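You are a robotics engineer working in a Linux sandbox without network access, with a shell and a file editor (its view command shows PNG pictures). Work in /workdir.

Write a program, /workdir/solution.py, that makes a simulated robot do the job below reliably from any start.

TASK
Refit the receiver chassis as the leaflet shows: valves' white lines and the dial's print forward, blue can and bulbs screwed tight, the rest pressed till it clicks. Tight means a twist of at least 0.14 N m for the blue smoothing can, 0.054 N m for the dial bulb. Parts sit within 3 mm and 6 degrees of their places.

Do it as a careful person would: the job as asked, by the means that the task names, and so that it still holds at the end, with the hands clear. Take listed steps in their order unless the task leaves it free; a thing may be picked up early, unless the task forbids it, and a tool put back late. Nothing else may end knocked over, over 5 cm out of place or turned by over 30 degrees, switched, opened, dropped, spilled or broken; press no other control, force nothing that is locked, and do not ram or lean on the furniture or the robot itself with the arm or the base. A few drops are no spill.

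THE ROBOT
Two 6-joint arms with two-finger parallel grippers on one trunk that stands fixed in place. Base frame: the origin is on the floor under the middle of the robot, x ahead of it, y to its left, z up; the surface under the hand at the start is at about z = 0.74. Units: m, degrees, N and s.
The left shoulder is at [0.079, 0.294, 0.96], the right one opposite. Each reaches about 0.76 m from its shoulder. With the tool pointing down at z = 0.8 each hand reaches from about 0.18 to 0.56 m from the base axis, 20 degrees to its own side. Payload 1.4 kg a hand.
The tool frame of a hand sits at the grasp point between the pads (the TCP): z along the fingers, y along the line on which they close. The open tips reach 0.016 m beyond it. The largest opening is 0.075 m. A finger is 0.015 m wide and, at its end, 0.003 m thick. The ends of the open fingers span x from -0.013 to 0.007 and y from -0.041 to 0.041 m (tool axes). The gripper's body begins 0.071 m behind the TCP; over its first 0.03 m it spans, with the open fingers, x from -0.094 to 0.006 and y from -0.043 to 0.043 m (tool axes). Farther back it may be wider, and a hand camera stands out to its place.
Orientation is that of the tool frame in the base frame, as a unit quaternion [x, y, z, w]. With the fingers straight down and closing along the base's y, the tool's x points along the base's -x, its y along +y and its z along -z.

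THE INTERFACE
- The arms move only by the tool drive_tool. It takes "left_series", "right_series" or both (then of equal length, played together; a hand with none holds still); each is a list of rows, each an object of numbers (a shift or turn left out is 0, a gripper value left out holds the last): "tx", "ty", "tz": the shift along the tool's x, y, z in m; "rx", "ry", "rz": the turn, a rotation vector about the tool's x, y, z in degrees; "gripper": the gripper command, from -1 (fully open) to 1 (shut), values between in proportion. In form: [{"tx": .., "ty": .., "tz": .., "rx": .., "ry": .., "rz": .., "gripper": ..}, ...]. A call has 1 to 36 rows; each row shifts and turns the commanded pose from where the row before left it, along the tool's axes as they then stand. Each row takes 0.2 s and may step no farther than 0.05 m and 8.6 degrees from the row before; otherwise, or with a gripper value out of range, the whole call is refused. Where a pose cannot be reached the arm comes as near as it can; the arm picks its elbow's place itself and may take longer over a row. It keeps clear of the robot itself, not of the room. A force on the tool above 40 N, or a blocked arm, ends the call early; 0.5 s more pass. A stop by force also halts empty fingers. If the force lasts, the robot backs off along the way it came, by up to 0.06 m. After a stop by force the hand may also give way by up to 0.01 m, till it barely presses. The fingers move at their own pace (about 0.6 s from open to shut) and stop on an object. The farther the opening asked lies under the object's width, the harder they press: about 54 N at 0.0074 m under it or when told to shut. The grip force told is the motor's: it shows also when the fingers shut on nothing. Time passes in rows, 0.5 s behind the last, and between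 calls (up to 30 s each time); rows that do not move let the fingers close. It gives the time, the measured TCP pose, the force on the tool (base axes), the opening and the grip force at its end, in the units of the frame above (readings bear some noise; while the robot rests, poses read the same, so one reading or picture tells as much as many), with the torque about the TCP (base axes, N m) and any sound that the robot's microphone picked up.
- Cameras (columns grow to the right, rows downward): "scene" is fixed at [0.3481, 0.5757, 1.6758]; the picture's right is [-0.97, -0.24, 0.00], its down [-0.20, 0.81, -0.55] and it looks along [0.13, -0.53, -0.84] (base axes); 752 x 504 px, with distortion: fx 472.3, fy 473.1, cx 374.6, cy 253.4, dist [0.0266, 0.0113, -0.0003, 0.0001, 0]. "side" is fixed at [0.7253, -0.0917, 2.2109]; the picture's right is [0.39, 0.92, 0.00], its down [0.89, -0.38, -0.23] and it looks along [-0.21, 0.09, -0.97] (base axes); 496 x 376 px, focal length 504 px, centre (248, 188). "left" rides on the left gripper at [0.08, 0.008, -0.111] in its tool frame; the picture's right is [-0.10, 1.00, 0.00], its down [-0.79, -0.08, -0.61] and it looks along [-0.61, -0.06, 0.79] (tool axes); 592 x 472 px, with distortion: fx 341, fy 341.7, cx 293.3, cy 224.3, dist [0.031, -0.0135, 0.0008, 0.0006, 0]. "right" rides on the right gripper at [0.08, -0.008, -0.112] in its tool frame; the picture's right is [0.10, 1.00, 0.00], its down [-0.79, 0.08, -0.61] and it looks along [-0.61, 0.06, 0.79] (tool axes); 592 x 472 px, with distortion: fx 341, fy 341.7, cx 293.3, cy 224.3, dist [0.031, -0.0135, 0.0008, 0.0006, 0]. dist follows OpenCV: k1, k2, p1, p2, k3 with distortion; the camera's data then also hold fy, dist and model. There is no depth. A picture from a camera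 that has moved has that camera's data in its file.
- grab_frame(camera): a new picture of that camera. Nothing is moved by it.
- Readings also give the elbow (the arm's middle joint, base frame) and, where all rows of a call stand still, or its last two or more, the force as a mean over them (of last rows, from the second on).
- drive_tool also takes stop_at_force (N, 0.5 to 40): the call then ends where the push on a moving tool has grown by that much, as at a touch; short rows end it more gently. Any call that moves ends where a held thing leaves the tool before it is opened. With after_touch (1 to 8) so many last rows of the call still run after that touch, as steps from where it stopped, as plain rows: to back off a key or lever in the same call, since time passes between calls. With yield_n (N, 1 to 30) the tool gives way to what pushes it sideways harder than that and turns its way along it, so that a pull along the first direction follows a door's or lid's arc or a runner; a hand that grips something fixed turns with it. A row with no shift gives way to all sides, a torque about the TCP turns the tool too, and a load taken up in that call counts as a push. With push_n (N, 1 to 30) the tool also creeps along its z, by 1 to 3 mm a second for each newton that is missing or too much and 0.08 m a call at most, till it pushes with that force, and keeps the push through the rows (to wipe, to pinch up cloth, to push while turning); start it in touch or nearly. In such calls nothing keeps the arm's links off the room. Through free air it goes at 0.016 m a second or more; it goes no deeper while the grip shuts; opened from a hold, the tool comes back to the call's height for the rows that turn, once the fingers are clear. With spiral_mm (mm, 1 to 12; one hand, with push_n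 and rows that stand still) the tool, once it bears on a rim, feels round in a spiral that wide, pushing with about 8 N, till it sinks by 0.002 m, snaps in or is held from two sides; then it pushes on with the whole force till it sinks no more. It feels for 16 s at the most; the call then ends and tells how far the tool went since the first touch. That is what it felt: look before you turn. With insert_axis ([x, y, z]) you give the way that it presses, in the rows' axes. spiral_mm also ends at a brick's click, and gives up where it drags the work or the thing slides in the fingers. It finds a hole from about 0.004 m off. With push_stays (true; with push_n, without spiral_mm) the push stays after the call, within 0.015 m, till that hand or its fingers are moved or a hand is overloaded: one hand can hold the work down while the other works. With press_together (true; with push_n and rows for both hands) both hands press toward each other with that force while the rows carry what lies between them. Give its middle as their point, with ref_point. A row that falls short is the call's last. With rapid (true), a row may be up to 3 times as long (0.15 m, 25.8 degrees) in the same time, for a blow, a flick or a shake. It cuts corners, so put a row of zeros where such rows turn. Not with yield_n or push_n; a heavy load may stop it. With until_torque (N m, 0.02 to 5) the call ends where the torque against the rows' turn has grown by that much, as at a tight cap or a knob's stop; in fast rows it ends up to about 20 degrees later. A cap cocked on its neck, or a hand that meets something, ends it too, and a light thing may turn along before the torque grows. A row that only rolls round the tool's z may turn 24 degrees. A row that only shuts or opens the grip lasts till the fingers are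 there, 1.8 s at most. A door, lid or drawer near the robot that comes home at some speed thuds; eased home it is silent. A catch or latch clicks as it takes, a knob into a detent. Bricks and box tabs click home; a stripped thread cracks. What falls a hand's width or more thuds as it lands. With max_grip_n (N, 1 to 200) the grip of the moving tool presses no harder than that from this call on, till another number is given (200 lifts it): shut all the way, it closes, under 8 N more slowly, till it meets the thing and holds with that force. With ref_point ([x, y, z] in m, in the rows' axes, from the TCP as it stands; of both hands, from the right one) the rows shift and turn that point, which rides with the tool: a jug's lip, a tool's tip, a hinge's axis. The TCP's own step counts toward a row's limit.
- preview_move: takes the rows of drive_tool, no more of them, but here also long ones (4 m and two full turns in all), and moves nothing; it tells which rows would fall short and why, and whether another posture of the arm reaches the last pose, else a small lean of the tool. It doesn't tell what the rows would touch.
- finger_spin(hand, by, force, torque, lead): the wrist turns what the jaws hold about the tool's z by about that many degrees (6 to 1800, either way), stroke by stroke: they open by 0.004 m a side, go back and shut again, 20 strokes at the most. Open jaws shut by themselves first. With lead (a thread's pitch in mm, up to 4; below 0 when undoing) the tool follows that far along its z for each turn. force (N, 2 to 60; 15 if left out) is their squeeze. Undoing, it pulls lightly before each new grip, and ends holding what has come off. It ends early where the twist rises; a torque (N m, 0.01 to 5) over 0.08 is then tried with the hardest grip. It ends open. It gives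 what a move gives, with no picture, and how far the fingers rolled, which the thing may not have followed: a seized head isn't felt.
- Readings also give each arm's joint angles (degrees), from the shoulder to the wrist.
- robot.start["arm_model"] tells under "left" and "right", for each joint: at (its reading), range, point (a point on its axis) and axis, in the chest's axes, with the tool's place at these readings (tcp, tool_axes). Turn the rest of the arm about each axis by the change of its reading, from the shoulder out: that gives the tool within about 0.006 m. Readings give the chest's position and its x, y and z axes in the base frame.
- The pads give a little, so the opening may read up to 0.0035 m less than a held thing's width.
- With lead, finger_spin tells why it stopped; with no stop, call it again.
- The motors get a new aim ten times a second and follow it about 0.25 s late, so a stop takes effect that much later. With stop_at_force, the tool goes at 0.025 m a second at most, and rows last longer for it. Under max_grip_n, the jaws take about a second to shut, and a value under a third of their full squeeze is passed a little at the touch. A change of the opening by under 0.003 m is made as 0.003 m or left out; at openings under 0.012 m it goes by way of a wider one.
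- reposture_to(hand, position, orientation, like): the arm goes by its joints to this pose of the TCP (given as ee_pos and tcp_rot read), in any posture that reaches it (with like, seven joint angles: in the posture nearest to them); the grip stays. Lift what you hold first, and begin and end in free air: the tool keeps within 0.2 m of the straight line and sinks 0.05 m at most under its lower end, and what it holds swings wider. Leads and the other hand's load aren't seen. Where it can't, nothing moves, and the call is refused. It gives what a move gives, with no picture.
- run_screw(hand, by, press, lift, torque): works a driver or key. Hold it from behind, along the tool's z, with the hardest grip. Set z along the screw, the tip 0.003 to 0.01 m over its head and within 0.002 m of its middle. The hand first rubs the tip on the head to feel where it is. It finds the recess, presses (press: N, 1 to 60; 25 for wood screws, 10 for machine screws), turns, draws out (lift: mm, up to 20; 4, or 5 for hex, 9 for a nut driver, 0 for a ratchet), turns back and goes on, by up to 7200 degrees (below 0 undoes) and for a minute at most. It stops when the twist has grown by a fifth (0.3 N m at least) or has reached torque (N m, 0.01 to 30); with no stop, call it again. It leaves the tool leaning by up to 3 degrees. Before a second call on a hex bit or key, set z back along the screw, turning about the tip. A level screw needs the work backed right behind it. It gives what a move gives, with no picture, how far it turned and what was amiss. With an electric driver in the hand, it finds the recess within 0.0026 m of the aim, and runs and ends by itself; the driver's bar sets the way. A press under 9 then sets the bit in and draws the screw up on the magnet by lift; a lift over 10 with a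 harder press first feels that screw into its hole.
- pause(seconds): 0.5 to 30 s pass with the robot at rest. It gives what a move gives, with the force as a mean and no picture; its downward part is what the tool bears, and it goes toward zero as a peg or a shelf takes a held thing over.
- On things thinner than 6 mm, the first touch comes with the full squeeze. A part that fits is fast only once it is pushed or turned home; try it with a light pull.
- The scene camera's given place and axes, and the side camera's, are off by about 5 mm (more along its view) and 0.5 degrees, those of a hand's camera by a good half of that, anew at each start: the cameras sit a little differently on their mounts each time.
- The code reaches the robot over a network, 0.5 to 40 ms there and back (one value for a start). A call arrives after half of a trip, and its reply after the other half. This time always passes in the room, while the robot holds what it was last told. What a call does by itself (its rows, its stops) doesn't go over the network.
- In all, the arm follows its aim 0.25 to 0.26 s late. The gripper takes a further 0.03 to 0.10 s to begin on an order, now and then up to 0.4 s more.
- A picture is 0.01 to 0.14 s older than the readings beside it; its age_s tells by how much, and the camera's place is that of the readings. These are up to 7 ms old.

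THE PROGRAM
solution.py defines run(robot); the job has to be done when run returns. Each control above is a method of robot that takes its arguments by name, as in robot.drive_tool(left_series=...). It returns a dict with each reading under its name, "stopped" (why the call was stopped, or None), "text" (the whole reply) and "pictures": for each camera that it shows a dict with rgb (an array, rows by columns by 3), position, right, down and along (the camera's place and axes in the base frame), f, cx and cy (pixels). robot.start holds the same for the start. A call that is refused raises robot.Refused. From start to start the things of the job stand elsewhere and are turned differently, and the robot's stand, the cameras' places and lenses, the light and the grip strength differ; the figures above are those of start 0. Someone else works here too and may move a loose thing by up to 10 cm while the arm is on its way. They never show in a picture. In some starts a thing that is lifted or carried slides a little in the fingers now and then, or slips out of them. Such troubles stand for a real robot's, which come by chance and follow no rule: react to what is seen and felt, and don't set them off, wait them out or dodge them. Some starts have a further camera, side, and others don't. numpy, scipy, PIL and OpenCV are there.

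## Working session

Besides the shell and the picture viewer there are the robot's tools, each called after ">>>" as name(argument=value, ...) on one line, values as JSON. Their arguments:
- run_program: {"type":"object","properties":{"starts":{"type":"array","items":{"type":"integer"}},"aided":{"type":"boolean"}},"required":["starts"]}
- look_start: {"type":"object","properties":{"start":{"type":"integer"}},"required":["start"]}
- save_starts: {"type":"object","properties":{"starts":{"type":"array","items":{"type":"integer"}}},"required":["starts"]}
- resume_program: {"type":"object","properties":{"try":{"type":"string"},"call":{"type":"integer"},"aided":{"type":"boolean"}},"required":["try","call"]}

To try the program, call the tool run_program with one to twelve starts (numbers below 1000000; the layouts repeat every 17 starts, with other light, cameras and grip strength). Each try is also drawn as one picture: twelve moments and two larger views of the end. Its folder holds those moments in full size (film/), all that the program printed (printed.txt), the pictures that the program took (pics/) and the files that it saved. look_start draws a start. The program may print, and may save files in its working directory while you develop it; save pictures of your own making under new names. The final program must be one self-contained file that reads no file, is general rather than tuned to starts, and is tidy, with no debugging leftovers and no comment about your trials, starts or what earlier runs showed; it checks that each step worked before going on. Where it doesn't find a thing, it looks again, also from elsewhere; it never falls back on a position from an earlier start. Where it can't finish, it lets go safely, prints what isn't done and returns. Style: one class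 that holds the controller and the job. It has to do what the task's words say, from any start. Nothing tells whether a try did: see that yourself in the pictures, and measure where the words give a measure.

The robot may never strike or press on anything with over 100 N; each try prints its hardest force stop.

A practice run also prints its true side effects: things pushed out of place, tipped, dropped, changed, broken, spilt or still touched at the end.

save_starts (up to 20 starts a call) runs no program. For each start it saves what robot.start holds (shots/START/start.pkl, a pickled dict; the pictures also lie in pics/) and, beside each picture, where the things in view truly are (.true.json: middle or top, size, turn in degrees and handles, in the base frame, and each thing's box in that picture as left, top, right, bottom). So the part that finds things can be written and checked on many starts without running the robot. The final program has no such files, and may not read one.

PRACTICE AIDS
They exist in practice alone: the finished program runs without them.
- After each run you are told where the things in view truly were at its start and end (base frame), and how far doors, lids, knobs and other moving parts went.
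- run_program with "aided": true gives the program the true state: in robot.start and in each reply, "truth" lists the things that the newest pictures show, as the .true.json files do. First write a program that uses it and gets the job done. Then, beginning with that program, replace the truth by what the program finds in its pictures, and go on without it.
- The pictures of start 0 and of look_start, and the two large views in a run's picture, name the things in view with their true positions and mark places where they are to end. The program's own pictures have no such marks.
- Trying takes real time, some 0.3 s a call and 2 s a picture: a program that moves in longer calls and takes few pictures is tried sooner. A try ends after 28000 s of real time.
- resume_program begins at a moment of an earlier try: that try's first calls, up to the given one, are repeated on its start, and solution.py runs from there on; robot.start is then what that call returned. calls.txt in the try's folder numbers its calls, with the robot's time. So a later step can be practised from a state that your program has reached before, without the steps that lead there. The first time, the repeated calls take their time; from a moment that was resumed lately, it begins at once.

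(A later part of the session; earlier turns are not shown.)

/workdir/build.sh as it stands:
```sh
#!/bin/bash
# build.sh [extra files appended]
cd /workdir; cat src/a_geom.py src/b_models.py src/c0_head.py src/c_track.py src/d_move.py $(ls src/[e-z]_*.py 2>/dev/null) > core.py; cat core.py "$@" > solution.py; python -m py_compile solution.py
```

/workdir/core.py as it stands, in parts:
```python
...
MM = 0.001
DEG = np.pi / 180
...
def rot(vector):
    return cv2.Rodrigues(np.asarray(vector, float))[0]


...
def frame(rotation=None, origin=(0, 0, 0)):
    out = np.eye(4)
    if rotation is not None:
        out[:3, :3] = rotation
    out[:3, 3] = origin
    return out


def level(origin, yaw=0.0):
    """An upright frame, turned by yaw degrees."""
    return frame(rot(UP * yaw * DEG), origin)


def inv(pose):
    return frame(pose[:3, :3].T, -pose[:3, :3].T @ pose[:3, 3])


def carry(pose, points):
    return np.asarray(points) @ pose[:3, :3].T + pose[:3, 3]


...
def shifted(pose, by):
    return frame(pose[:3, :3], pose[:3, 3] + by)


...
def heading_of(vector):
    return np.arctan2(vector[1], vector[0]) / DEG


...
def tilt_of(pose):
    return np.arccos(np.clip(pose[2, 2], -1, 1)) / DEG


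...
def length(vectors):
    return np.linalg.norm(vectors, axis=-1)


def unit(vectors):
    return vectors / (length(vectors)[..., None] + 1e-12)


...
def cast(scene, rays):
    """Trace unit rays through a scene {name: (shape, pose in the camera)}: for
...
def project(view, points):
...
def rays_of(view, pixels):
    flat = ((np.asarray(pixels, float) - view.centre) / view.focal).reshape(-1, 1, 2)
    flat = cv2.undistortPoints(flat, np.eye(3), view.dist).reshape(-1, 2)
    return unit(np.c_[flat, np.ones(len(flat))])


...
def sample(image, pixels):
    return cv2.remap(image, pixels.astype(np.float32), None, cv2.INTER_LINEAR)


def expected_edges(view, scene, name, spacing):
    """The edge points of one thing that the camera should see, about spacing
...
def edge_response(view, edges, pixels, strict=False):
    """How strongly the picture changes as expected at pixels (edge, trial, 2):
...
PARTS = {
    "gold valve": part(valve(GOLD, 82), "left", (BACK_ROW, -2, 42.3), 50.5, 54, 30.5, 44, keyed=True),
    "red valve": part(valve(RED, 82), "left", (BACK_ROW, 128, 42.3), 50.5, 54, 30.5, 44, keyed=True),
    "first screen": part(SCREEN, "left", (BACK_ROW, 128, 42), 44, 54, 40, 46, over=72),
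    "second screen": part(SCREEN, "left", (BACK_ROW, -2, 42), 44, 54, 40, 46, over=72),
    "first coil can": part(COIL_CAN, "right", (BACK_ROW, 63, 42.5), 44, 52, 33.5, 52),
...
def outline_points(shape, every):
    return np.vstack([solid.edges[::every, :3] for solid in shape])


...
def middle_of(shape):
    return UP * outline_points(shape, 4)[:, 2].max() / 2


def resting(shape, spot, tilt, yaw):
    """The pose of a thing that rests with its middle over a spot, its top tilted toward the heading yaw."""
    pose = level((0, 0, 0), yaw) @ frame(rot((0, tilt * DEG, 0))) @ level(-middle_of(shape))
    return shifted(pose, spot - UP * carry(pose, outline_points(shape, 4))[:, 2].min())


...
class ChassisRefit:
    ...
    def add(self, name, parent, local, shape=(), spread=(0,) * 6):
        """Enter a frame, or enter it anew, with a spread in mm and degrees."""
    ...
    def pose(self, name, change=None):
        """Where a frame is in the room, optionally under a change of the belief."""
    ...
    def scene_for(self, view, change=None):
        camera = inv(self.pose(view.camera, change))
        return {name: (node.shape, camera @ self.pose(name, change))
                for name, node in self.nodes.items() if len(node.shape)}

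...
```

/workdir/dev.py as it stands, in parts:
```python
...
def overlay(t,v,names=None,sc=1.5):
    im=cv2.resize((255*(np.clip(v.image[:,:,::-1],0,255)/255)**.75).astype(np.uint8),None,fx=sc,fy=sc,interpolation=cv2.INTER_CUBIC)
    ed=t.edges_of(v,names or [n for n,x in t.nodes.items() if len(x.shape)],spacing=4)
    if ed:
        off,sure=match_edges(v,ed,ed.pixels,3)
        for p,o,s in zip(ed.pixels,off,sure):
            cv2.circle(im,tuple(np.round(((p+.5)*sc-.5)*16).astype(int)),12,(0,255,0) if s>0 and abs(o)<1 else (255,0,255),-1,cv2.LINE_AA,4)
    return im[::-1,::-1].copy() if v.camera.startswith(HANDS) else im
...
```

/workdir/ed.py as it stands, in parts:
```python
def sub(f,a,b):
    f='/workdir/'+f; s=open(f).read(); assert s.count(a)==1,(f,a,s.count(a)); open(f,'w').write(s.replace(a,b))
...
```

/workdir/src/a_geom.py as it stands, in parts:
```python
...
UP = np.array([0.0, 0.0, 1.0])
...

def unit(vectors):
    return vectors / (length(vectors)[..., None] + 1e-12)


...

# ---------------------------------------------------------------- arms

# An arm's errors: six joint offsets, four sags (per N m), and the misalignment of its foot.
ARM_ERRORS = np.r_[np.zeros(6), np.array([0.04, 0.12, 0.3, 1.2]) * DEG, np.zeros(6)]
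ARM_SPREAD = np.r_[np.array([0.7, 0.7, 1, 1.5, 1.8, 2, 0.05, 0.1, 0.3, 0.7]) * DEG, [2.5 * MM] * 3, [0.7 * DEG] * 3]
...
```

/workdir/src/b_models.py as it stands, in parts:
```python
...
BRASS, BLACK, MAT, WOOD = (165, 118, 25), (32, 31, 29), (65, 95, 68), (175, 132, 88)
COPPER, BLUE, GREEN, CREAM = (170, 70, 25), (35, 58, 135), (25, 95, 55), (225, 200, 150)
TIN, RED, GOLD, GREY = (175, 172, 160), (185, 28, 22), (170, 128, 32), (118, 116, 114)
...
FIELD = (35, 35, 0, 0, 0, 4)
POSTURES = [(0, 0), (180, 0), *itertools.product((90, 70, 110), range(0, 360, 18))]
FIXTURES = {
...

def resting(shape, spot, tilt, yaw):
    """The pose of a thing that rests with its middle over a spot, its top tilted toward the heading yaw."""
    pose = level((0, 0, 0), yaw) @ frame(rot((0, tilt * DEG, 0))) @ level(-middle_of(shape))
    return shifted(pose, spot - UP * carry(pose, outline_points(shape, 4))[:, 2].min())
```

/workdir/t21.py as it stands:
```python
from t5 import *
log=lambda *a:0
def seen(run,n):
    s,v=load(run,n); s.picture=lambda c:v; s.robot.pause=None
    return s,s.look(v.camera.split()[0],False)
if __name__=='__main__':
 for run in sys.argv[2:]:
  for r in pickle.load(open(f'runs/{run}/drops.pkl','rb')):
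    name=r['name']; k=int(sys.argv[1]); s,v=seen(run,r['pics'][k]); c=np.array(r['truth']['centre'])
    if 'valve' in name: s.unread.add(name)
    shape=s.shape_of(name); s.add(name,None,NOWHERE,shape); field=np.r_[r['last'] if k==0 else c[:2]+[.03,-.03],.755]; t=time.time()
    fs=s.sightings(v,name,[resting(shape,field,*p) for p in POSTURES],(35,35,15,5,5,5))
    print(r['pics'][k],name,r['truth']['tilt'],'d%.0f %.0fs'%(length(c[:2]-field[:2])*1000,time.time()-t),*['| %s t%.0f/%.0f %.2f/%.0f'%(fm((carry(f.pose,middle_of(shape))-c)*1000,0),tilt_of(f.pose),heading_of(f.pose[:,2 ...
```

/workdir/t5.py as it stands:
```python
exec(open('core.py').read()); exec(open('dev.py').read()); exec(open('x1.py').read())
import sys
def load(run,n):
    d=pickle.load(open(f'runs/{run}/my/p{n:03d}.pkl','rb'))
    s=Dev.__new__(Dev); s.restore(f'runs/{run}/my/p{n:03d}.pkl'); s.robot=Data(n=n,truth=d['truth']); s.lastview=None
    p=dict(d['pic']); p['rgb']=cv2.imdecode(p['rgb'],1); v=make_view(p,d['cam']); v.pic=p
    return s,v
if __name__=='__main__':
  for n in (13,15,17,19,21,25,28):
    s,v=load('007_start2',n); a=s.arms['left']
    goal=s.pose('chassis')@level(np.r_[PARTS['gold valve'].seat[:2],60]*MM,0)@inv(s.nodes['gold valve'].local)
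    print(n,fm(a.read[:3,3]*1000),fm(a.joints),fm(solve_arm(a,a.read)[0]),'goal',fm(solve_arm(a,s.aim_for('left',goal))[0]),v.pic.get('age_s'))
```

View /workdir/v/m1.png

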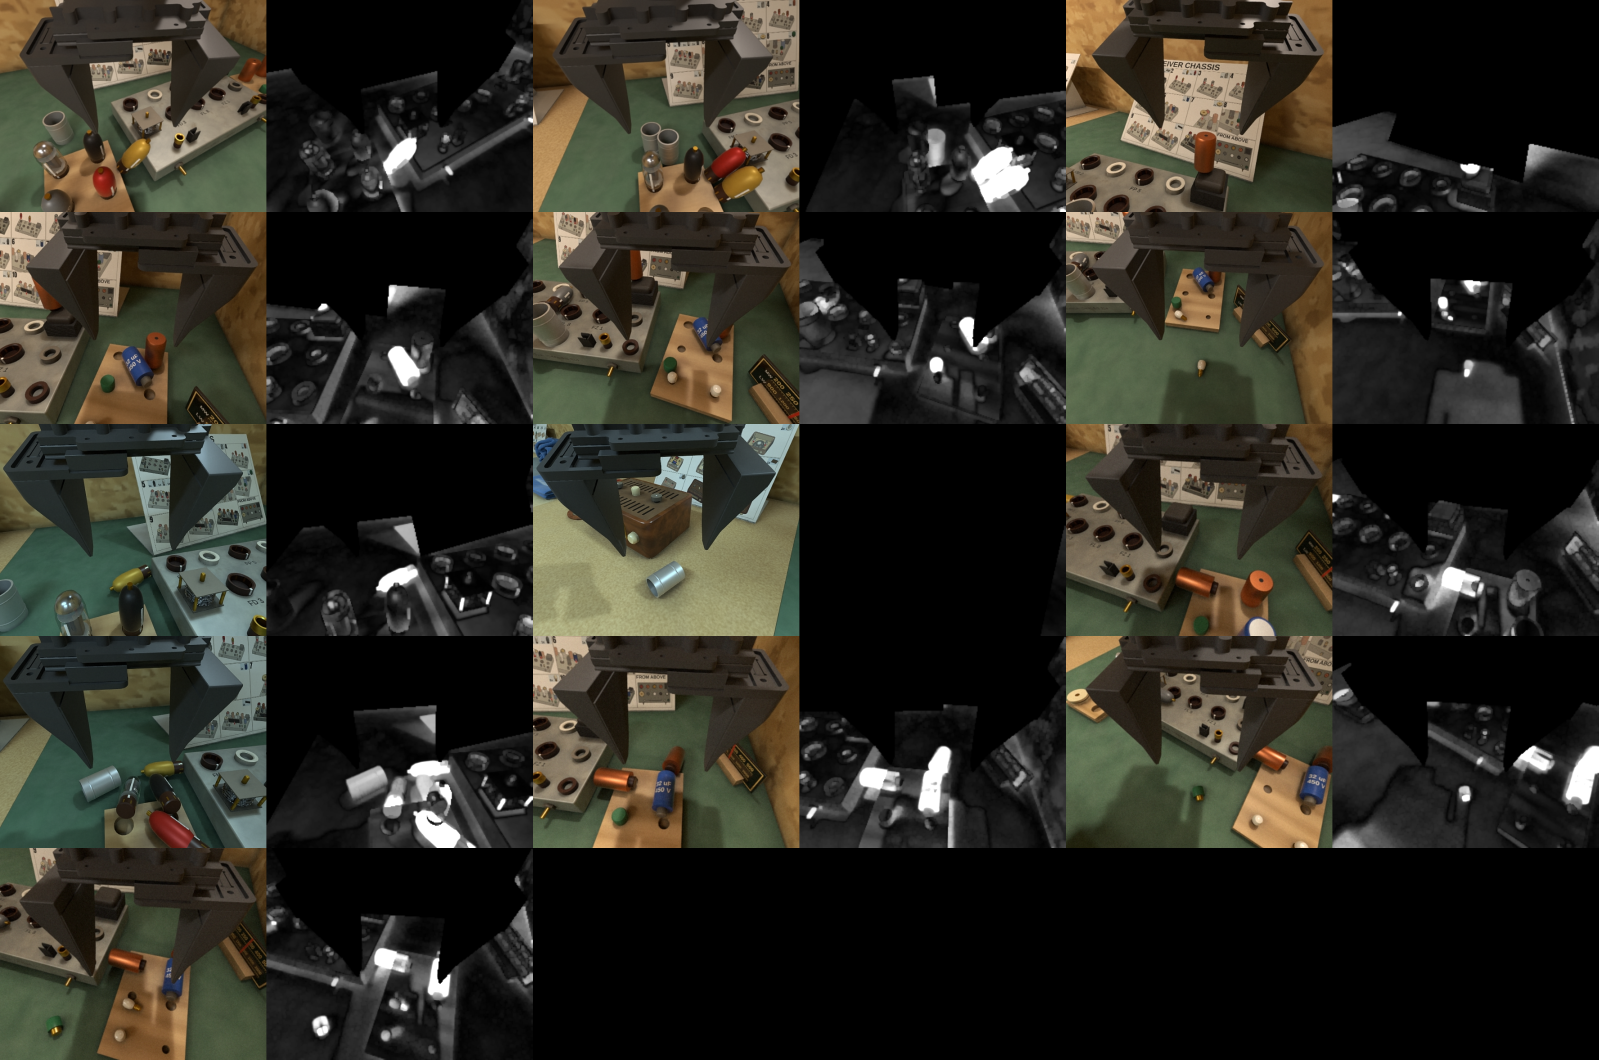

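```bash
cd /workdir && cat > t22.py <<'E'
from t21 import *
def tone(colours):
    r,g,b=np.moveaxis(np.log(colours+20),-1,0)
    return np.stack([(r-g)/0.13,(b-g)/0.16,(r+g+b)/1.5],-1).astype(np.float32)
def study(s,v):
    scene=s.scene_for(v); H,W=v.size.shape
    depth,colour,owner=cast(scene,rays_of(v,np.argwhere(v.size>=0)[:,::-1]))
    off=tone(v.image).reshape(-1,3)-tone(colour)
    tint=np.median(off,0)
    kind=owner+100*(unit(colour)@[1,30,900]).round()
    for k in np.unique(kind): off[kind==k]-=np.median(off[kind==k],0)
    v.layers=np.dstack([tone(v.image)-tint,length(off).reshape(H,W),np.minimum(depth,9).reshape(H,W)]).astype(np.float32)
    v.back=inv(s.pose(v.camera)); v.bench=scene['bench']
    return v
def likeness(v,shape,pose,shifts):
    local=v.back@pose; size=length(np.ptp(outline_points(shape,9),axis=0))
    grid=np.array(list(itertools.product(*[np.linspace(-.55,.55,20)*size]*2,[0])))
    rays=unit(carry(local,middle_of(shape))+grid)
    depth,colour,owner=cast({0:(shape,local)},rays); hit=owner==0
    moved=(shifts@v.back[:3,:3].T).astype(np.float32)
    pts=(rays[hit]*depth[hit,None]).astype(np.float32)[:,None]+moved
    L=sample(v.layers,project(v,pts))
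    match=np.exp(-((L[...,:3]-tone(colour[hit])[:,None])**2).sum(2)/6)
    g=np.where(L[...,4]>length(pts)-0.012,np.minimum(L[...,3]/1.8,1)*(0.2+0.8*match)-0.3,0).sum(0)
    e=expected_edges(v,{0:(shape,local),1:v.bench},0,size*v.focal[0]/local[2,3]/14)
    if e is None: return 0*g,0*g,1,1
    e.open[:]=True
    pts=carry(local,e.points).astype(np.float32)[:,None]+moved
    px=project(v,pts)
    sh=e.weight@((edge_response(v,e,px)[1]-0.35)*(sample(v.layers[...,4],px)>length(pts)-0.012))
    return g,sh,hit.sum(),e.weight.sum()
def likeliest(views,shape,poses,shifts,count=1):
    R=[[likeness(v,shape,p,shifts) for v in views] for p in poses]
    G=np.array([sum(x[0] for x in r) for r in R])/max(sum(x[2] for x in r) for r in R)
    E=np.array([sum(x[1] for x in r) for r in R])/max(sum(x[3] for x in r) for r in R)
    S=G+E; out=[]
    for _ in range(count):
        k,j=np.unravel_index(S.argmax(),S.shape); out.append((S[k,j],G[k,j],E[k,j],shifted(poses[k],shifts[j]))); S[:,length((shifts-shifts[j])[:,:2])<0.05]=-9
    return out
def grid(*half_step): return np.array(list(itertools.product(*[np.arange(-(h//st),h//st+1)*st for h,st in half_step])))*MM
POST=[(0,0),(180,0),*itertools.product((40,70,90,110),range(0,360,20))]
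def tipped(shape,mid,tilt,yaw): return level(mid,yaw)@frame(rot((0,tilt*DEG,0)))@level(-middle_of(shape))
if __name__=='__main__':
  ims=[]
  for run in sys.argv[1:]:
    for r in pickle.load(open(f'runs/{run}/drops.pkl','rb')):
        name=r['name']; c=np.array(r['truth']['centre']); V=[]
        if 'dial' in name: continue
        for n in r['pics']: s,v=seen(run,n); V.append(study(s,v))
        shape=PARTS[name].shape[:-2] if 'valve' in name else PARTS[name].shape; mid=lambda p:carry(p,middle_of(shape))
        show=lambda o:'| %.2f(%.2f) %s t%.0f/%.0f'%(o[0],o[2],fm((mid(o[3])-c)*1000,0),tilt_of(o[3]),heading_of(o[3][:,2]))
        t=time.time(); field=np.r_[r['last'],.755]; st=4 if PARTS[name].width<25 else 6
        o=likeliest(V[:1],shape,[resting(shape,field,*p) for p in POST],grid((130,st),(130,st),(0,1)),2)
        print(r['pics'][0],name,r['truth']['tilt'],'d%.0f %.0fs'%(length(c[:2]-field[:2])*1000,time.time()-t),*map(show,o),end=' ')
        m=mid(o[0][3]) if length(mid(o[0][3])-c)<.05 else c+.02; t=time.time()
        o=likeliest(V[1:],shape,[tipped(shape,m,*p) for p in POST],grid((36,st),(36,st),(42,st)))[0]
        for a,st in ((8,2.5),(4,1.5)):
            m=mid(o[3]); o=likeliest(V[1:],shape,[o[3]@level(middle_of(shape))@frame(rot(np.array([x,y,0])*a*DEG))@level(-middle_of(shape)) for x in (-1,0,1) for y in (-1,0,1)],grid(*[(2*st,st)]*3))[0]
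        print('=>',show(o),'%.0fs'%(time.time()-t),flush=True)
        s.add(name,None,o[3],shape); im=overlay(s,v,[name],2); p=(np.array(v.size.shape[::-1])-project(v,carry(v.back,mid(o[3]))))*2
        ims.append(cv2.getRectSubPix(im,(256,256),tuple(p)))
  while len(ims)%6: ims.append(0*ims[0])
  cv2.imwrite(f'v/m_{run}.png',np.vstack([np.hstack(ims[k:k+6]) for k in range(0,len(ims),6)]))
E
export OMP_NUM_THREADS=1 OPENBLAS_NUM_THREADS=1; (python t22.py 032_start15 > v/a.txt 2>&1 & python t22.py 032_start16 > v/b.txt 2>&1; wait); cat v/a.txt v/b.txt; python -c "
import cv2,numpy as np
cv2.imwrite('v/m1.png',np.vstack([cv2.imread(f'v/m_032_start{k}.png') for k in (15,16)]))"
```

```text
43 gold valve 36 d22 1s | 0.54(0.26) [20 -13 -10] t110/100 | 0.13(0.21) [122 -37 10] t40/160 => | 0.78(0.43) [11 -4 -1] t36/-93 5s
73 red valve 39 d24 1s | 0.51(0.32) [12 -3 -5] t70/-60 | 0.16(0.15) [60 -105 -11] t110/20 => | 0.54(0.39) [11 -3 0] t40/-86 5s
103 first screen 0 d13 2s | 0.55(0.21) [1 -5 13] t110/180 | 0.26(0.31) [49 -125 13] t70/180 => | 0.73(0.41) [11 -4 0] t0/0 8s
176 second screen 0 d12 2s | 0.44(0.25) [36 16 -27] t0/0 | 0.28(0.23) [66 58 -29] t70/-120 => | 0.63(0.48) [10 -2 1] t0/0 8s
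206 first coil can 0 d9 2s | 0.40(0.09) [129 28 -76] t40/20 | 0.13(0.04) [75 22 -76] t40/40 => | 0.62(0.35) [9 -2 7] t180/0 7s
314 grey valve 94 d39 1s | 0.36(0.11) [16 -6 -23] t110/20 | 0.33(0.14) [-44 -96 -6] t40/80 => | 0.66(0.39) [10 -2 -0] t94/12 6s
343 blue can 90 d39 2s | 0.55(0.25) [6 -2 1] t90/40 | 0.15(0.18) [-36 -32 16] t40/160 => | 0.63(0.33) [15 3 -0] t86/-148 7s
374 tuning drum 0 d10 2s | 0.44(0.36) [16 -2 13] t40/180 | 0.37(0.21) [106 -50 25] t110/-60 => | 0.70(0.52) [15 -2 -4] t8/180 8s
409 voltage plug 0 d11 4s | 0.28(0.28) [11 -0 1] t180/0 | 0.18(0.27) [67 -72 3] t110/0 => | 0.31(0.28) [8 -3 6] t171/27 21s
448 first bulb 83 d17 3s | 0.82(0.41) [5 -1 2] t70/60 | 0.45(0.28) [125 -25 2] t70/-160 => | 0.78(0.41) [7 -1 -1] t70/67 17s
481 second bulb 83 d118 4s | 0.86(0.47) [110 54 16] t70/60 | 0.50(0.29) [206 2 16] t70/-160 => | 0.88(0.46) [8 0 -3] t52/-5 17s
41 gold valve 93 d105 1s | 0.47(0.20) [-15 -1 20] t110/80 | 0.14(0.09) [-63 17 40] t40/-60 => | 0.71(0.39) [4 4 0] t94/108 5s
70 red valve 93 d33 1s | 0.39(0.23) [4 5 0] t90/40 | 0.16(0.18) [94 -13 11] t70/120 => | 0.54(0.40) [4 3 2] t94/36 5s
98 first screen 90 d311 2s | 0.23(0.14) [65 -410 32] t40/140 | 0.19(0.28) [167 -260 26] t0/0 => | 0.85(0.39) [5 4 -0] t90/168 8s
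126 second screen 90 d95 2s | 0.60(0.11) [108 -159 32] t40/0 | 0.56(0.02) [162 -171 15] t90/20 => | 0.95(0.45) [6 4 -2] t90/116 8s
154 first coil can 90 d93 2s | 0.20(0.11) [8 4 1] t90/80 | 0.10(0.21) [38 190 14] t40/-160 => | 0.45(0.21) [5 1 -5] t110/80 7s
182 second coil can 108 d47 2s | 0.43(0.27) [-58 100 14] t70/-100 | 0.34(0.15) [-10 4 16] t110/0 => | 0.58(0.31) [3 3 -1] t110/-9 7s
267 glass valve 112 d45 1s | 0.52(0.19) [12 22 5] t90/20 | 0.38(0.15) [-6 -26 5] t90/-60 => | 0.77(0.43) [3 4 -1] t114/-13 5s
295 grey valve 90 d46 2s | 0.35(0.13) [25 3 -23] t110/-60 | 0.22(0.20) [115 135 -27] t90/80 => | 0.64(0.37) [3 2 -0] t90/-88 6s
324 blue can 91 d36 2s | 0.60(0.29) [12 4 1] t90/180 | 0.17(0.21) [6 82 16] t40/-140 => | 0.53(0.31) [12 3 -1] t90/180 7s
355 tuning drum 0 d4 2s | 0.39(0.28) [3 3 9] t0/0 | 0.24(0.27) [105 -45 13] t40/160 => | 0.69(0.51) [3 3 -1] t4/0 8s
386 voltage plug 90 d109 4s | 0.16(0.21) [145 -48 16] t180/0 | 0.15(0.24) [129 -152 15] t70/20 => | 0.49(0.31) [3 3 -2] t94/44 22s
419 first bulb 1 d5 4s | 0.41(0.24) [8 -1 1] t90/120 | 0.31(0.25) [120 -1 4] t110/0 => | 0.53(0.34) [3 1 2] t6/135 18s
450 second bulb 81 d14 3s | 0.73(0.32) [2 3 3] t70/80 | 0.43(0.28) [70 -49 3] t70/20 => | 0.79(0.39) [4 3 -1] t70/89 16s
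```

View /workdir/v/m1.png

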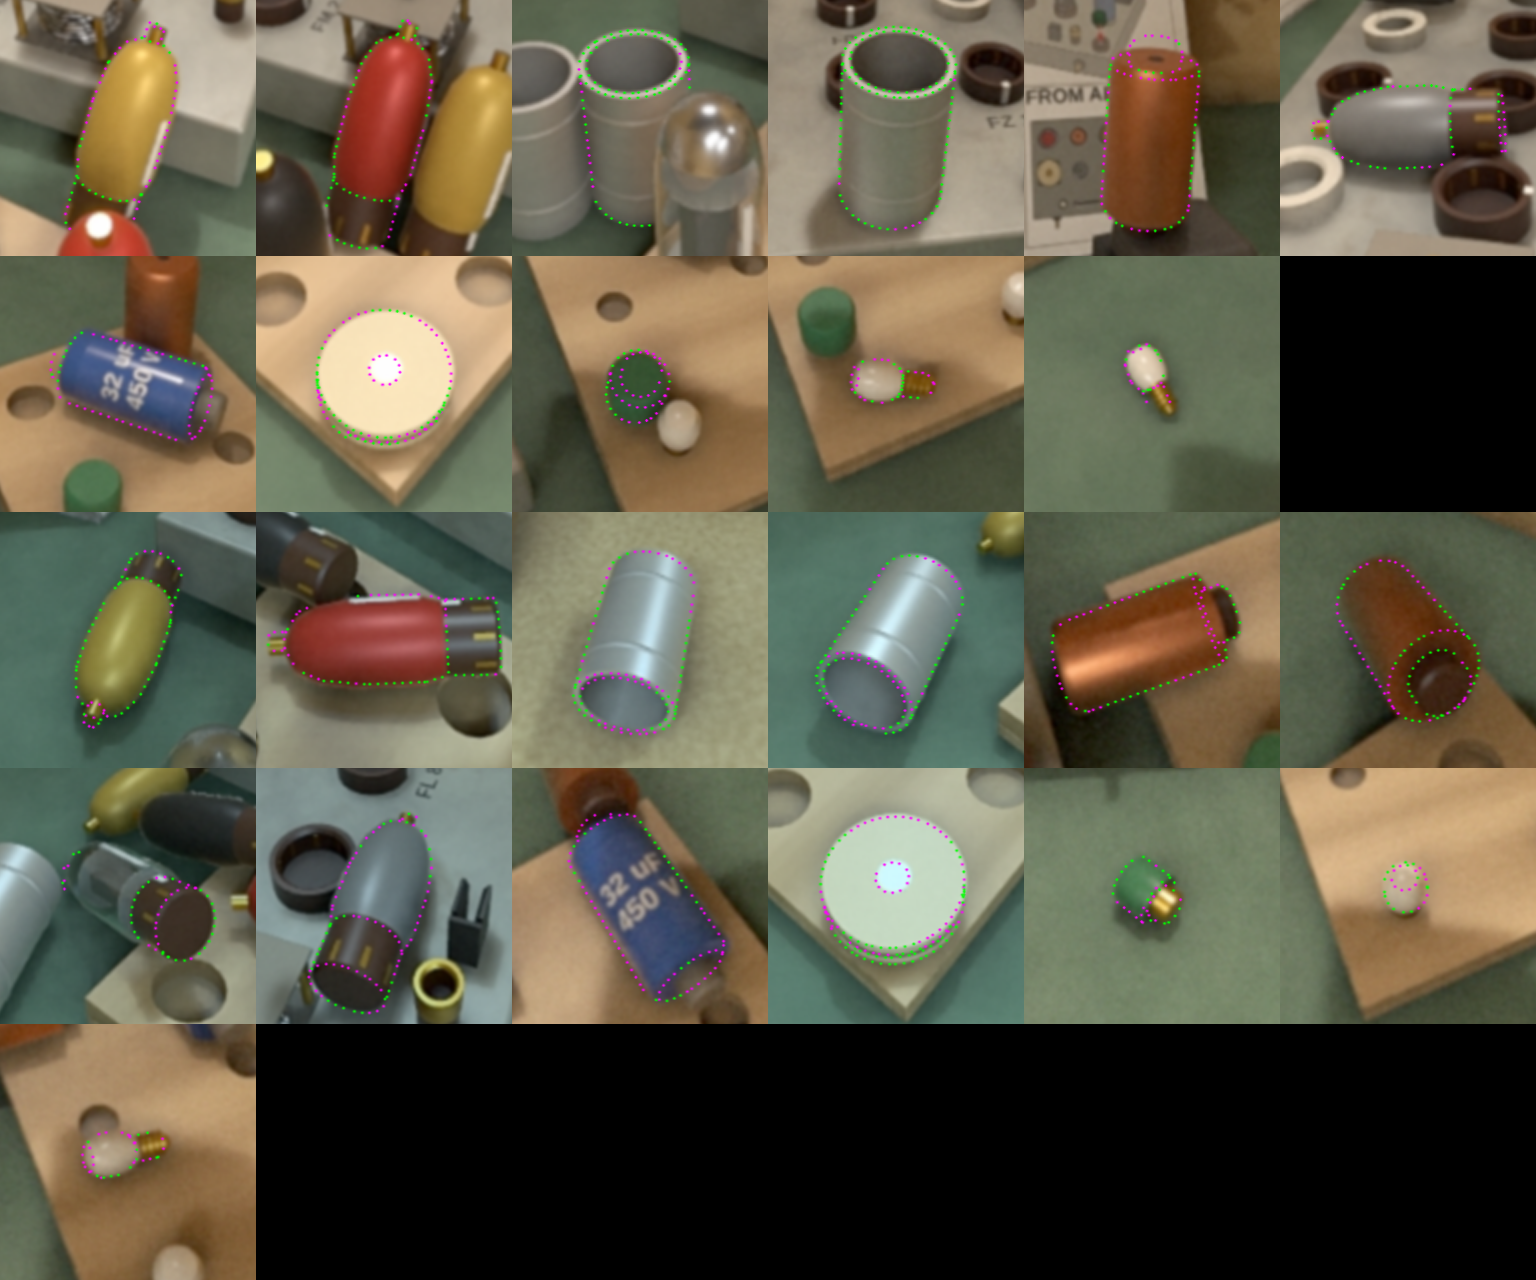

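```bash
cd /workdir && python - <<'E'
s=open('t22.py').read()
a=s.index('def likeliest'); b=s.index('def grid')
s=s[:a]+'''def rated(views,shape,poses,shifts):
    R=[[likeness(v,shape,p,shifts) for v in views] for p in poses]
    return np.array([sum(x[0]+x[1] for x in r) for r in R])/len(views)
def likeliest(views,shape,poses,shifts):
    S=rated(views,shape,poses,shifts)
    return sorted([(s.max(),shifted(p,shifts[s.argmax()])) for s,p in zip(S,poses)],key=lambda x:-x[0])
def pin_down(views,shape,m):
    mid=lambda p:carry(p,middle_of(shape))
    m=mid(likeliest(views,shape,[tipped(shape,m,*p) for p in POST[::5]],grid((36,6),(36,6),(48,6)))[0][1]); out=[]
    for _,p in likeliest(views,shape,[tipped(shape,m,*p) for p in POST],grid(*[(12,3)]*3))[:8]:
        for a,st in ((8,2),(5,1.5),(3,1)):
            w,p=likeliest(views,shape,[p@level(middle_of(shape))@frame(rot(np.array([x,y,0])*a*DEG))@level(-middle_of(shape)) for x in (-1,0,1) for y in (-1,0,1)],grid(*[(st,st)]*3))[0]
        out.append((w,p))
    return sorted(out,key=lambda x:-x[0])
'''+s[b:]
s=s.replace("return g,sh,hit.sum(),e.weight.sum()","return g/100,sh/45").replace("return 0*g,0*g,1,1","return 0*g,0*g")
a=s.index("        show="); b=s.index("        s.add(name,None,o[3]")
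s=s[:a]+'''        show=lambda o:'| %.2f %s t%.0f/%.0f'%(o[0],fm((mid(o[1])-c)*1000,0),tilt_of(o[1]),heading_of(o[1][:,2]))
        t=time.time(); O=pin_down(V[1:],shape,c+.02); o=O[0]; alt=[x for x in O if x[1][:3,2]@o[1][:3,2]<.7]
        print(r['pics'][0],name,r['truth']['tilt'],show(o),*map(show,alt[:1]),'%.0fs'%(time.time()-t),flush=True)
'''+s[b:].replace('o[3]','o[1]')
open('t22.py','w').write(s)
E
cat > r22.sh <<'E'
export OMP_NUM_THREADS=1 OPENBLAS_NUM_THREADS=1; (python t22.py 032_start15 > v/a.txt 2>&1 & python t22.py 032_start16 > v/b.txt 2>&1; wait); cat v/a.txt v/b.txt; python -c "
import cv2,numpy as np
cv2.imwrite('v/m1.png',np.vstack([cv2.imread(f'v/m_032_start{k}.png') for k in (15,16)]))"
E
bash r22.sh
```

```text
43 gold valve 36 | 0.62 [11 -3 -1] t37/-97 | 0.42 [16 -11 -3] t107/115 4s
73 red valve 39 | 0.44 [11 -4 -1] t39/-87 | 0.27 [18 -10 -4] t101/120 4s
103 first screen 0 | 0.97 [11 -4 0] t0/0 | 0.69 [12 -4 -1] t178/180 5s
176 second screen 0 | 0.85 [11 -2 0] t0/0 | 0.56 [10 -2 0] t180/0 5s
206 first coil can 0 | 0.67 [9 -2 -1] t0/0 | 0.60 [9 -3 7] t177/90 5s
314 grey valve 94 | 0.42 [11 -3 -1] t95/11 | 0.23 [27 -14 -12] t95/135 4s
343 blue can 90 | 0.63 [8 -3 1] t90/32 | 0.62 [14 3 1] t85/-148 5s
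374 tuning drum 0 | 1.09 [11 -1 1] t5/0 5s
409 voltage plug 0 | 0.36 [8 -3 7] t172/50 | 0.28 [6 -7 7] t95/67 5s
448 first bulb 83 | 0.65 [7 -2 -0] t80/64 4s
481 second bulb 83 | 0.77 [7 -1 -0] t62/-3 | 0.62 [11 -1 -4] t13/13 4s
41 gold valve 93 | 0.59 [4 3 -2] t94/107 | 0.33 [5 10 -3] t61/-95 4s
70 red valve 93 | 0.45 [4 3 0] t96/37 | 0.27 [5 4 -3] t53/54 4s
98 first screen 90 | 0.99 [4 4 1] t90/165 | 0.88 [5 4 1] t85/-17 5s
126 second screen 90 | 1.16 [4 4 -1] t90/116 | 1.04 [5 3 -1] t90/-63 6s
154 first coil can 90 | 0.56 [3 3 0] t90/88 | 0.48 [4 11 -1] t85/-93 5s
182 second coil can 108 | 0.51 [3 3 -0] t110/-9 | 0.34 [9 2 -2] t73/169 5s
267 glass valve 112 | 0.32 [6 22 12] t95/15 | 0.30 [0 33 16] t75/57 4s
295 grey valve 90 | 0.46 [3 2 1] t90/-85 | 0.30 [10 2 -7] t85/160 4s
324 blue can 91 | 0.51 [11 3 2] t90/-177 | 0.50 [4 2 0] t87/0 4s
355 tuning drum 0 | 1.08 [3 2 -0] t5/0 5s
386 voltage plug 90 | 0.50 [2 2 0] t100/46 5s
419 first bulb 1 | 0.37 [4 2 1] t5/180 4s
450 second bulb 81 | 0.67 [3 2 1] t77/87 4s
```

```bash
cd /workdir && cat > t23.py <<'E'
from t22 import *
T={('032_start15',343):((8,-3,1),90,32),('032_start16',324):((4,2,0),90,0),('032_start15',409):((8,-2,0),0,0),('032_start15',481):((7,-1,0),83,-3),('032_start15',448):((7,-2,0),83,64),('032_start16',267):((3,4,-1),112,-13),('032_start16',386):((2,2,0),90,46),('032_start16',154):((3,3,0),90,88),('032_start16',70):((4,3,0),93,37),('032_start16',295):((3,2,1),90,-85),('032_start16',126):((4,4,-1),90,116)}
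for run in ('032_start15','032_start16'):
  for r in pickle.load(open(f'runs/{run}/drops.pkl','rb')):
    if (run,r['pics'][0]) not in T: continue
    d,ti,ya=T[run,r['pics'][0]]; name=r['name']; shape=PARTS[name].shape[:-2] if 'valve' in name else PARTS[name].shape
    P=tipped(shape,np.array(r['truth']['centre'])+np.array(d)*MM,ti,ya); print(name)
    for n in r['pics'][1:3]:
        s,v=seen(run,n); study(s,v); dep,col,own=cast({0:(shape,v.back@P)},rays_of(v,np.argwhere(v.size>=0)[:,::-1])); L=v.layers.reshape(-1,5); k=(unit(col)@[1,30,900]).round()*(own==0)
        print('   ',*['%s n%d d%s odd %.1f;'%(fm(np.median(col[k==u],0),0),(k==u).sum(),fm(np.median(L[k==u,:3]-tone(col[k==u]),0)),np.median(L[k==u,3])) for u in np.unique(k)[1:]])
E
python t23.py
```

```text
blue can
    [68 63 56] n518 d[0.0 -0.1 0.4] odd 1.7; [25 42 97] n3213 d[0.5 -1.1 0.8] odd 6.0;
    [50 46 41] n620 d[-0.4 -0.3 0.5] odd 1.7; [25 42 97] n2967 d[0.3 -1.2 0.6] odd 5.4;
voltage plug
    [25 95 55] n931 d[3.7 0.2 -0.2] odd 5.0;
    [25 95 55] n952 d[3.4 0.1 -0.1] odd 4.7;
first bulb
    [119 85 18] n247 d[0.2 0.8 -0.5] odd 4.1; [143 140 129] n428 d[0.1 -0.5 0.1] odd 1.4;
    [119 85 18] n257 d[-0.1 0.7 -0.3] odd 4.2; [143 140 129] n412 d[-0.1 -0.8 0.2] odd 1.0;
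second bulb
    [119 85 18] n186 d[-1.1 1.7 -0.5] odd 4.5; [143 140 129] n323 d[-0.1 -0.7 -0.2] odd 2.2;
    [119 85 18] n181 d[-1.6 1.5 -0.0] odd 4.2; [143 140 129] n318 d[-0.7 -0.6 0.4] odd 2.2;
red valve
    [132 20 16] n2752 d[-2.4 -0.5 0.3] odd 6.5; [119 85 18] n54 d[-0.1 2.0 -0.2] odd 2.8; [36 19 13] n1308 d[-1.0 -0.5 1.1] odd 1.6;
    [132 20 16] n2453 d[-2.3 -0.5 0.5] odd 6.6; [119 85 18] n39 d[0.1 2.2 -0.3] odd 2.9; [36 19 13] n1553 d[-0.8 -0.7 1.0] odd 1.5;
second screen
    [50 49 45] n199 d[-0.7 0.2 0.8] odd 1.6; [126 124 115] n2948 d[-0.4 0.0 0.1] odd 2.1;
    [50 49 45] n141 d[-0.8 0.6 1.3] odd 1.8; [126 124 115] n3732 d[-0.8 0.5 0.2] odd 2.1;
first coil can
    [122 50 18] n3836 d[-1.9 1.2 0.1] odd 3.8; [36 19 13] n381 d[-1.2 0.0 0.5] odd 2.2;
    [122 50 18] n3720 d[-2.2 1.0 0.0] odd 4.0; [36 19 13] n555 d[-1.4 -0.5 0.6] odd 1.0;
glass valve
    [22 11 8] n1922 d[-0.3 -0.8 0.9] odd 1.7; [60 54 48] n27 d[-2.0 -0.6 -0.3] odd 0.8; [79 75 66] n1773 d[-0.5 -0.0 -0.1] odd 1.7;
    [36 19 13] n1232 d[-0.7 -0.8 1.0] odd 1.6; [60 54 48] n80 d[-1.9 -0.5 -0.1] odd 1.1; [79 75 66] n1902 d[-0.7 -0.0 -0.2] odd 1.7;
grey valve
    [119 85 18] n57 d[-1.2 3.2 0.7] odd 3.1; [36 19 13] n1278 d[-1.1 0.0 1.0] odd 2.5; [84 83 81] n2375 d[-0.3 0.0 0.1] odd 0.8;
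    [119 85 18] n72 d[-1.1 3.0 0.7] odd 3.2; [36 19 13] n919 d[-1.1 0.1 1.0] odd 2.3; [84 83 81] n2738 d[-0.2 0.1 0.2] odd 0.9;
blue can
    [68 63 56] n522 d[0.2 -0.3 -0.1] odd 1.7; [25 42 97] n3563 d[1.0 -1.7 0.4] odd 5.0;
    [68 63 56] n432 d[-0.3 -0.5 -0.1] odd 1.7; [25 42 97] n3720 d[0.7 -2.6 0.2] odd 4.4;
voltage plug
    [119 85 18] n217 d[-1.3 1.2 -0.2] odd 4.5; [18 68 40] n568 d[2.9 -0.1 0.1] odd 2.4;
    [119 85 18] n233 d[-1.7 1.5 0.3] odd 4.1; [18 68 40] n553 d[2.0 0.1 1.0] odd 2.8;
```

```bash
cd /workdir && sed -i 's/(25, 95, 55)/(35, 95, 55)/' src/b_models.py && ./build.sh && python - <<'E'
s=open('t22.py').read()
s=s.replace("np.exp(-((L[...,:3]-tone(colour[hit])[:,None])**2).sum(2)/6)","np.exp(-((L[...,:3]-(tone(colour[hit])*np.float32([.7,.7,1])+np.float32([0,0,.3]))[:,None])**2).sum(2)/5)")
s=s.replace("np.minimum(L[...,3]/1.8,1)*(0.2+0.8*match)-0.3","np.minimum(L[...,3]/1.6,1)*match-0.35")
s=s.replace("cast({0:(shape,local)},rays); hit","cast({0:([x for x in shape if x.trust],local)},rays); hit")
s=s.replace("for r in R])/len(views)","for r in R])/len(views)+np.interp([tilt_of(p) for p in poses],(0,15,65,83,93,105,150,180),(.06,0,0,.06,.06,0,0,-.06))[:,None]")
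open('t22.py','w').write(s)
E
bash r22.sh
```

```text
43 gold valve 36 | 0.64 [11 -3 -1] t37/-97 | 0.47 [14 -10 -1] t85/115 4s
73 red valve 39 | 0.54 [12 -4 -1] t39/-87 | 0.39 [18 -10 -3] t90/115 4s
103 first screen 0 | 0.93 [11 -4 0] t0/0 | 0.54 [12 -4 -1] t178/180 5s
176 second screen 0 | 0.86 [11 -2 0] t0/0 | 0.45 [10 -2 0] t180/0 5s
206 first coil can 0 | 0.92 [9 -3 0] t0/0 | 0.65 [9 -3 7] t175/180 5s
314 grey valve 94 | 0.45 [11 -3 0] t92/11 | 0.22 [27 -13 -11] t93/137 4s
343 blue can 90 | 0.69 [8 -3 1] t90/32 | 0.64 [14 3 1] t85/-148 5s
374 tuning drum 0 | 1.09 [11 -1 1] t5/0 5s
409 voltage plug 0 | 0.58 [6 -5 5] t82/71 | 0.57 [11 -3 3] t83/145 5s
448 first bulb 83 | 0.62 [8 -2 -2] t83/60 | 0.49 [15 10 -1] t86/-134 5s
481 second bulb 83 | 0.69 [5 0 1] t82/-4 | 0.56 [12 0 -4] t4/-45 4s
41 gold valve 93 | 0.74 [4 4 0] t92/110 | 0.40 [5 9 -3] t78/-80 4s
70 red valve 93 | 0.59 [4 3 0] t92/38 | 0.39 [12 7 -5] t84/-150 4s
98 first screen 90 | 1.01 [4 4 1] t90/165 | 0.90 [5 4 1] t85/-17 5s
126 second screen 90 | 1.16 [4 3 -1] t90/116 | 1.04 [5 3 -1] t90/-63 5s
154 first coil can 90 | 0.75 [3 3 0] t90/88 | 0.66 [3 12 0] t90/-92 5s
182 second coil can 108 | 0.56 [2 3 1] t110/-11 | 0.46 [9 2 -1] t72/170 5s
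267 glass valve 112 | 0.25 [7 22 11] t92/15 | 0.13 [-13 30 9] t3/90 3s
295 grey valve 90 | 0.51 [4 2 -0] t90/-85 | 0.30 [10 2 -7] t85/160 5s
324 blue can 91 | 0.59 [12 3 1] t93/-177 | 0.59 [4 3 0] t88/3 5s
355 tuning drum 0 | 1.08 [3 2 -0] t5/0 6s
386 voltage plug 90 | 0.67 [3 3 -1] t94/47 5s
419 first bulb 1 | 0.38 [4 2 0] t0/0 | 0.29 [4 8 6] t87/-85 4s
450 second bulb 81 | 0.63 [3 2 1] t80/87 4s
```

```bash
cd /workdir && python - <<'E'
s=open('t22.py').read()
s=s.replace("{0:(shape,local),1:v.bench}","{0:(shape,local)}").replace("    e.open[:]=True\n","")
s=s.replace("grid(*[(12,3)]*3))[:8]:","grid(*[(12,3)]*3))[:12]+likeliest(views,shape,[tipped(shape,m,0,0)],grid(*[(12,2)]*3)):")
s=s.replace("[1]-0.35)","[1]-0.45)").replace("local[2,3]/14","local[2,3]/28").replace("sh/45","sh/70").replace("-.55,.55,20","-.5,.5,26").replace("g/100","g/200")
open('t22.py','w').write(s)
E
bash r22.sh
```

```text
43 gold valve 36 | 0.62 [11 -3 -1] t38/-93 | 0.39 [16 -7 -8] t88/117 8s
73 red valve 39 | 0.51 [11 -3 0] t37/-90 | 0.34 [19 -10 -4] t96/120 9s
103 first screen 0 | 0.88 [12 -4 0] t0/0 | 0.47 [12 -4 -1] t175/180 12s
176 second screen 0 | 0.78 [10 -2 1] t0/0 | 0.34 [9 -3 0] t174/-162 12s
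206 first coil can 0 | 0.93 [8 -3 0] t0/0 | 0.55 [10 -2 8] t173/-153 11s
314 grey valve 94 | 0.48 [11 -1 -1] t92/12 | 0.17 [8 -23 -18] t100/-37 10s
343 blue can 90 | 0.68 [8 -3 1] t90/33 | 0.54 [14 3 0] t92/-145 11s
374 tuning drum 0 | 0.86 [12 -1 -0] t0/0 | 0.29 [26 2 -4] t54/-167 13s
409 voltage plug 0 | 0.67 [8 -2 0] t0/0 | 0.58 [11 -3 3] t77/144 11s
448 first bulb 83 | 0.50 [7 -3 0] t83/60 | 0.32 [12 2 -5] t30/110 10s
481 second bulb 83 | 0.61 [5 0 1] t85/-4 | 0.48 [13 0 -4] t3/0 9s
41 gold valve 93 | 0.69 [4 4 0] t93/107 | 0.33 [9 5 -12] t33/-102 8s
70 red valve 93 | 0.58 [4 3 0] t92/38 | 0.28 [7 5 0] t80/-147 9s
98 first screen 90 | 0.87 [4 4 1] t88/-14 | 0.84 [4 4 1] t87/168 12s
126 second screen 90 | 0.98 [5 3 -1] t90/-65 | 0.79 [9 1 -5] t97/112 12s
154 first coil can 90 | 0.73 [3 2 1] t90/88 | 0.58 [5 12 -3] t93/-91 10s
182 second coil can 108 | 0.50 [3 3 -0] t107/-12 | 0.31 [10 2 -2] t73/171 11s
267 glass valve 112 | 0.19 [6 22 10] t95/15 | 0.11 [17 44 -9] t0/0 7s
295 grey valve 90 | 0.31 [10 3 -8] t101/-76 | 0.22 [21 -4 -21] t90/165 10s
324 blue can 91 | 0.51 [2 2 2] t88/0 | 0.45 [10 3 1] t93/180 11s
355 tuning drum 0 | 0.87 [4 2 -2] t0/0 | 0.31 [5 3 5] t163/18 13s
386 voltage plug 90 | 0.66 [3 3 -1] t93/47 | 0.43 [7 7 -9] t0/0 11s
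419 first bulb 1 | 0.26 [3 2 1] t0/0 | 0.15 [3 9 4] t88/-76 9s
450 second bulb 81 | 0.50 [3 2 1] t82/84 | 0.35 [6 6 -4] t31/121 9s
```

```bash
cd /workdir && cat t18.py && python - <<'E'
from ed import *
sub('src/a_geom.py','''

# ---------------------------------------------------------------- arms
''','''

def tone(colours):
    """Two hues and a lightness, each in steps that shade and gloss hardly account for."""
    red, green, blue = np.moveaxis(np.log(colours + 20), -1, 0)
    return np.stack([(red - green) / 0.13, (blue - green) / 0.16, (red + green + blue) / 1.5], -1).astype(np.float32)


def studied(view, scene, camera):
    """The view with, for each pixel, its tone, how odd that is for the known scene, and the scene's depth."""
    depth, colour, owner = cast(scene, rays_of(view, np.argwhere(view.size >= 0)[:, ::-1]))
    off = tone(view.image).reshape(-1, 3) - tone(colour)
    tint, kinds = np.median(off, 0), owner + 100 * (unit(colour) @ [1, 30, 900]).round()
    for kind in np.unique(kinds):
        off[kinds == kind] -= np.median(off[kinds == kind], 0)
    odd, depth = np.float32([length(off), np.minimum(depth, 9)]).reshape(2, *view.size.shape)
    return Data(**vars(view), tones=np.dstack([tone(view.image) - tint, odd]), depth=depth, back=inv(camera))


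def likeness(view, shape, pose, shifts):
    """How well a studied view shows a thing that is not in the known scene, at each shift of this pose."""
    scene, size = {"thing": (shape, view.back @ pose)}, length(np.ptp(outline_points(shape, 9), axis=0))
    middle = carry(view.back @ pose, middle_of(shape))

    def shown(points):
        points = np.float32(points)[:, None] + np.float32(shifts @ view.back[:3, :3].T)
        pixels = project(view, points)
        return pixels, sample(view.depth, pixels) > length(points) - 0.012

    rays = unit(middle + size * lattice((500, 500, 0), 40))
    depth, colour, owner = cast({"thing": ([solid for solid in shape if solid.trust], view.back @ pose)}, rays)
    edges = expected_edges(view, scene, "thing", size * view.focal[0] / length(middle) / 28)
    if edges is None:
        return np.zeros(len(shifts))
    pixels, visible = shown(rays[owner == 0] * depth[owner == 0, None])
    tones, wanted = sample(view.tones, pixels), np.float32(tone(colour[owner == 0]) * (0.7, 0.7, 1) + (0, 0, 0.3))
    alike = np.exp(-((tones[..., :3] - wanted[:, None]) ** 2).sum(2) / 5) * np.minimum(tones[..., 3] / 1.6, 1)
    inside = ((alike - 0.35) * visible).sum(0)
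    pixels, visible = shown(carry(view.back @ pose, edges.points))
    return inside / 200 + edges.weight @ ((edge_response(view, edges, pixels)[1] - 0.45) * visible) / 70


# ---------------------------------------------------------------- arms
''')
sub('src/a_geom.py','''def unit(vectors):''','''def lattice(reaches, step):
    """Shifts, step mm apart, out to so many mm along each axis."""
    return np.array(list(itertools.product(*(np.arange(-(r // step), r // step + 1) for r in reaches)))) * step * MM


def unit(vectors):''')
s=open('src/b_models.py').read()
s=s[:s.index('def resting')]+'''def tipped(shape, middle, tilt, yaw):
    """The pose of a thing with its middle at a point and its top tilted toward the heading yaw."""
    return level(middle, yaw) @ frame(rot((0, tilt * DEG, 0))) @ level(-middle_of(shape))


def resting(shape, spot, tilt, yaw):
    pose = tipped(shape, spot, tilt, yaw)
    return shifted(pose, UP * (spot[2] - carry(pose, outline_points(shape, 4))[:, 2].min()))


def likeliest(views, shape, poses, shifts):
    """Each pose at the shift that suits the studied views best, the best first. Things mostly stand or lie level."""
    found = []
    for pose in poses:
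        worth = np.mean([likeness(view, shape, pose, shifts) for view in views], 0)
        usual = np.interp(tilt_of(pose), (0, 15, 65, 83, 93, 105, 150, 180), (1, 0, 0, 1, 1, 0, 0, -1))
        pose = shifted(pose, shifts[worth.argmax()])
        found.append(Data(worth=worth.max() + 0.06 * usual, pose=pose, middle=carry(pose, middle_of(shape))))
    return sorted(found, key=lambda guess: -guess.worth)


def pinned_down(views, shape, middle):
    """How a thing lies that several studied views show near a point."""
    for shifts in (lattice((35, 35, 49), 7), lattice((9, 9, 9), 3)):
        guesses = likeliest(views, shape, [tipped(shape, middle, *posture) for posture in POSTURES], shifts)
        middle = guesses[0].middle
    guesses = guesses[:12] + likeliest(views, shape, [tipped(shape, middle, 0, 0)], lattice((12, 12, 12), 2))
    for angle, step in ((8, 2), (5, 1.5), (3, 1)):
        nods = [frame(rot(axis * angle * DEG / MM), middle_of(shape)) @ level(-middle_of(shape))
                for axis in lattice((1, 1, 0), 1)]
        guesses = [likeliest(views, shape, guess.pose @ nods, lattice([step] * 3, step))[0] for guess in guesses]
    return max(guesses, key=lambda guess: guess.worth)
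'''
s=s.replace("itertools.product((90, 70, 110), range(0, 360, 18))","itertools.product((40, 70, 90, 110), range(0, 360, 20))")
open('src/b_models.py','w').write(s)
E
grep -n "def seek" -A22 src_030/f_find.py
```

```text
from t5 import *
os.chdir('/tmp'); i=int(sys.argv[1]); rng=np.random.default_rng(i)
st=pickle.load(open(f'/workdir/shots/{i}/start.pkl','rb'))
s=Dev(Data(start=st,Refused=Exception)); s.from_truth(i); s.unread=set()
for n in PARTS:
    if n in ('gold valve','second screen','first coil can','grey valve','blue can','voltage plug','first bulb'):
      home=s.pose(n)[:3,3]
      for k in range(2):
        sh=PARTS[n].shape
        while 1:
            X=resting(sh,np.r_[home[:2]+rng.uniform(-.14,.14,2),TABLE_Z],90,rng.uniform(-180,180))
            if clearance(s.obstacles([n]),carry(X,outline_points(sh,5))+UP*.002)>0: break
        s.add(n,None,X,sh); out=[n,fm(X[:2,3]*1000,0),'%.0f'%heading_of(X[:,2])]; t=time.time()
        if 'valve' in n: s.unread.add(n); s.nodes[n].local=X@level((0,0,0),rng.uniform(0,360))
        try:
            for _ in range(5):
                if tilt_of(s.pose(n))<25: s.unread.discard(n)
                if n not in s.unread:
                    g=s.plan_fitting(n)
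                    if g.ease>.1: out+=['| FIT',g.hand[0],descr(g)[1][5:8],'%.2f'%g.ease]; break
                g=s.plan_changing(n); out+=['|',g.hand[0],descr(g)[1][5:9],'%.2f'%g.ease,*descr(g)[-2:]]; s.nodes[n].local=g.goal
        except Trouble as e: out+=['| NO']
        print(*out,'%.0fs'%(time.time()-t),flush=True)
    s.add(n,'chassis',inv(s.pose('chassis'))@s.seat(n),PARTS[n].shape)
15:    def seek(self, view, name, places):
16-        """Search the picture for a thing in the fields around these places; True if it is found."""
17-        node, kept = self.nodes[name], self.cov.copy()
18-        best = Data(worth=1.9, fit=None)
19-        for twin, (shape, pose) in self.scene_for(view).items():
20-            if shape is node.shape and twin != name and self.known(twin) and pose[2, 3] > 0.05:
21-                view = painted_out(view, carry(pose, outline_points(shape, 3)))
22-        for place in places:
23-            self.add(name, None, place, node.shape, FIELD)
24-            fit = self.fit(view, self.group(name), spacing=3)
25-            if fit and fit.score > 0.4 and (fit.score - 0.25) * fit.count ** 0.5 > best.worth:
26-                best = Data(worth=(fit.score - 0.25) * fit.count ** 0.5, fit=fit, node=self.nodes[name])
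27-                if fit.score > 0.58 and best.worth > 4:
28-                    break
29-        self.nodes[name], self.cov = best.node if best.fit else node, kept
30-        if best.fit:
31-            self.adopt(best.fit)
32-            self.loosen(name, (2, 2, 0, 0, 0, 1))
33-        return best.fit is not None
34-
35-    def inspect(self, hand, name, swing=0):
36-        """Look closely at where a thing is believed to be; True if it is there."""
37-        if name == "dial stand":
```

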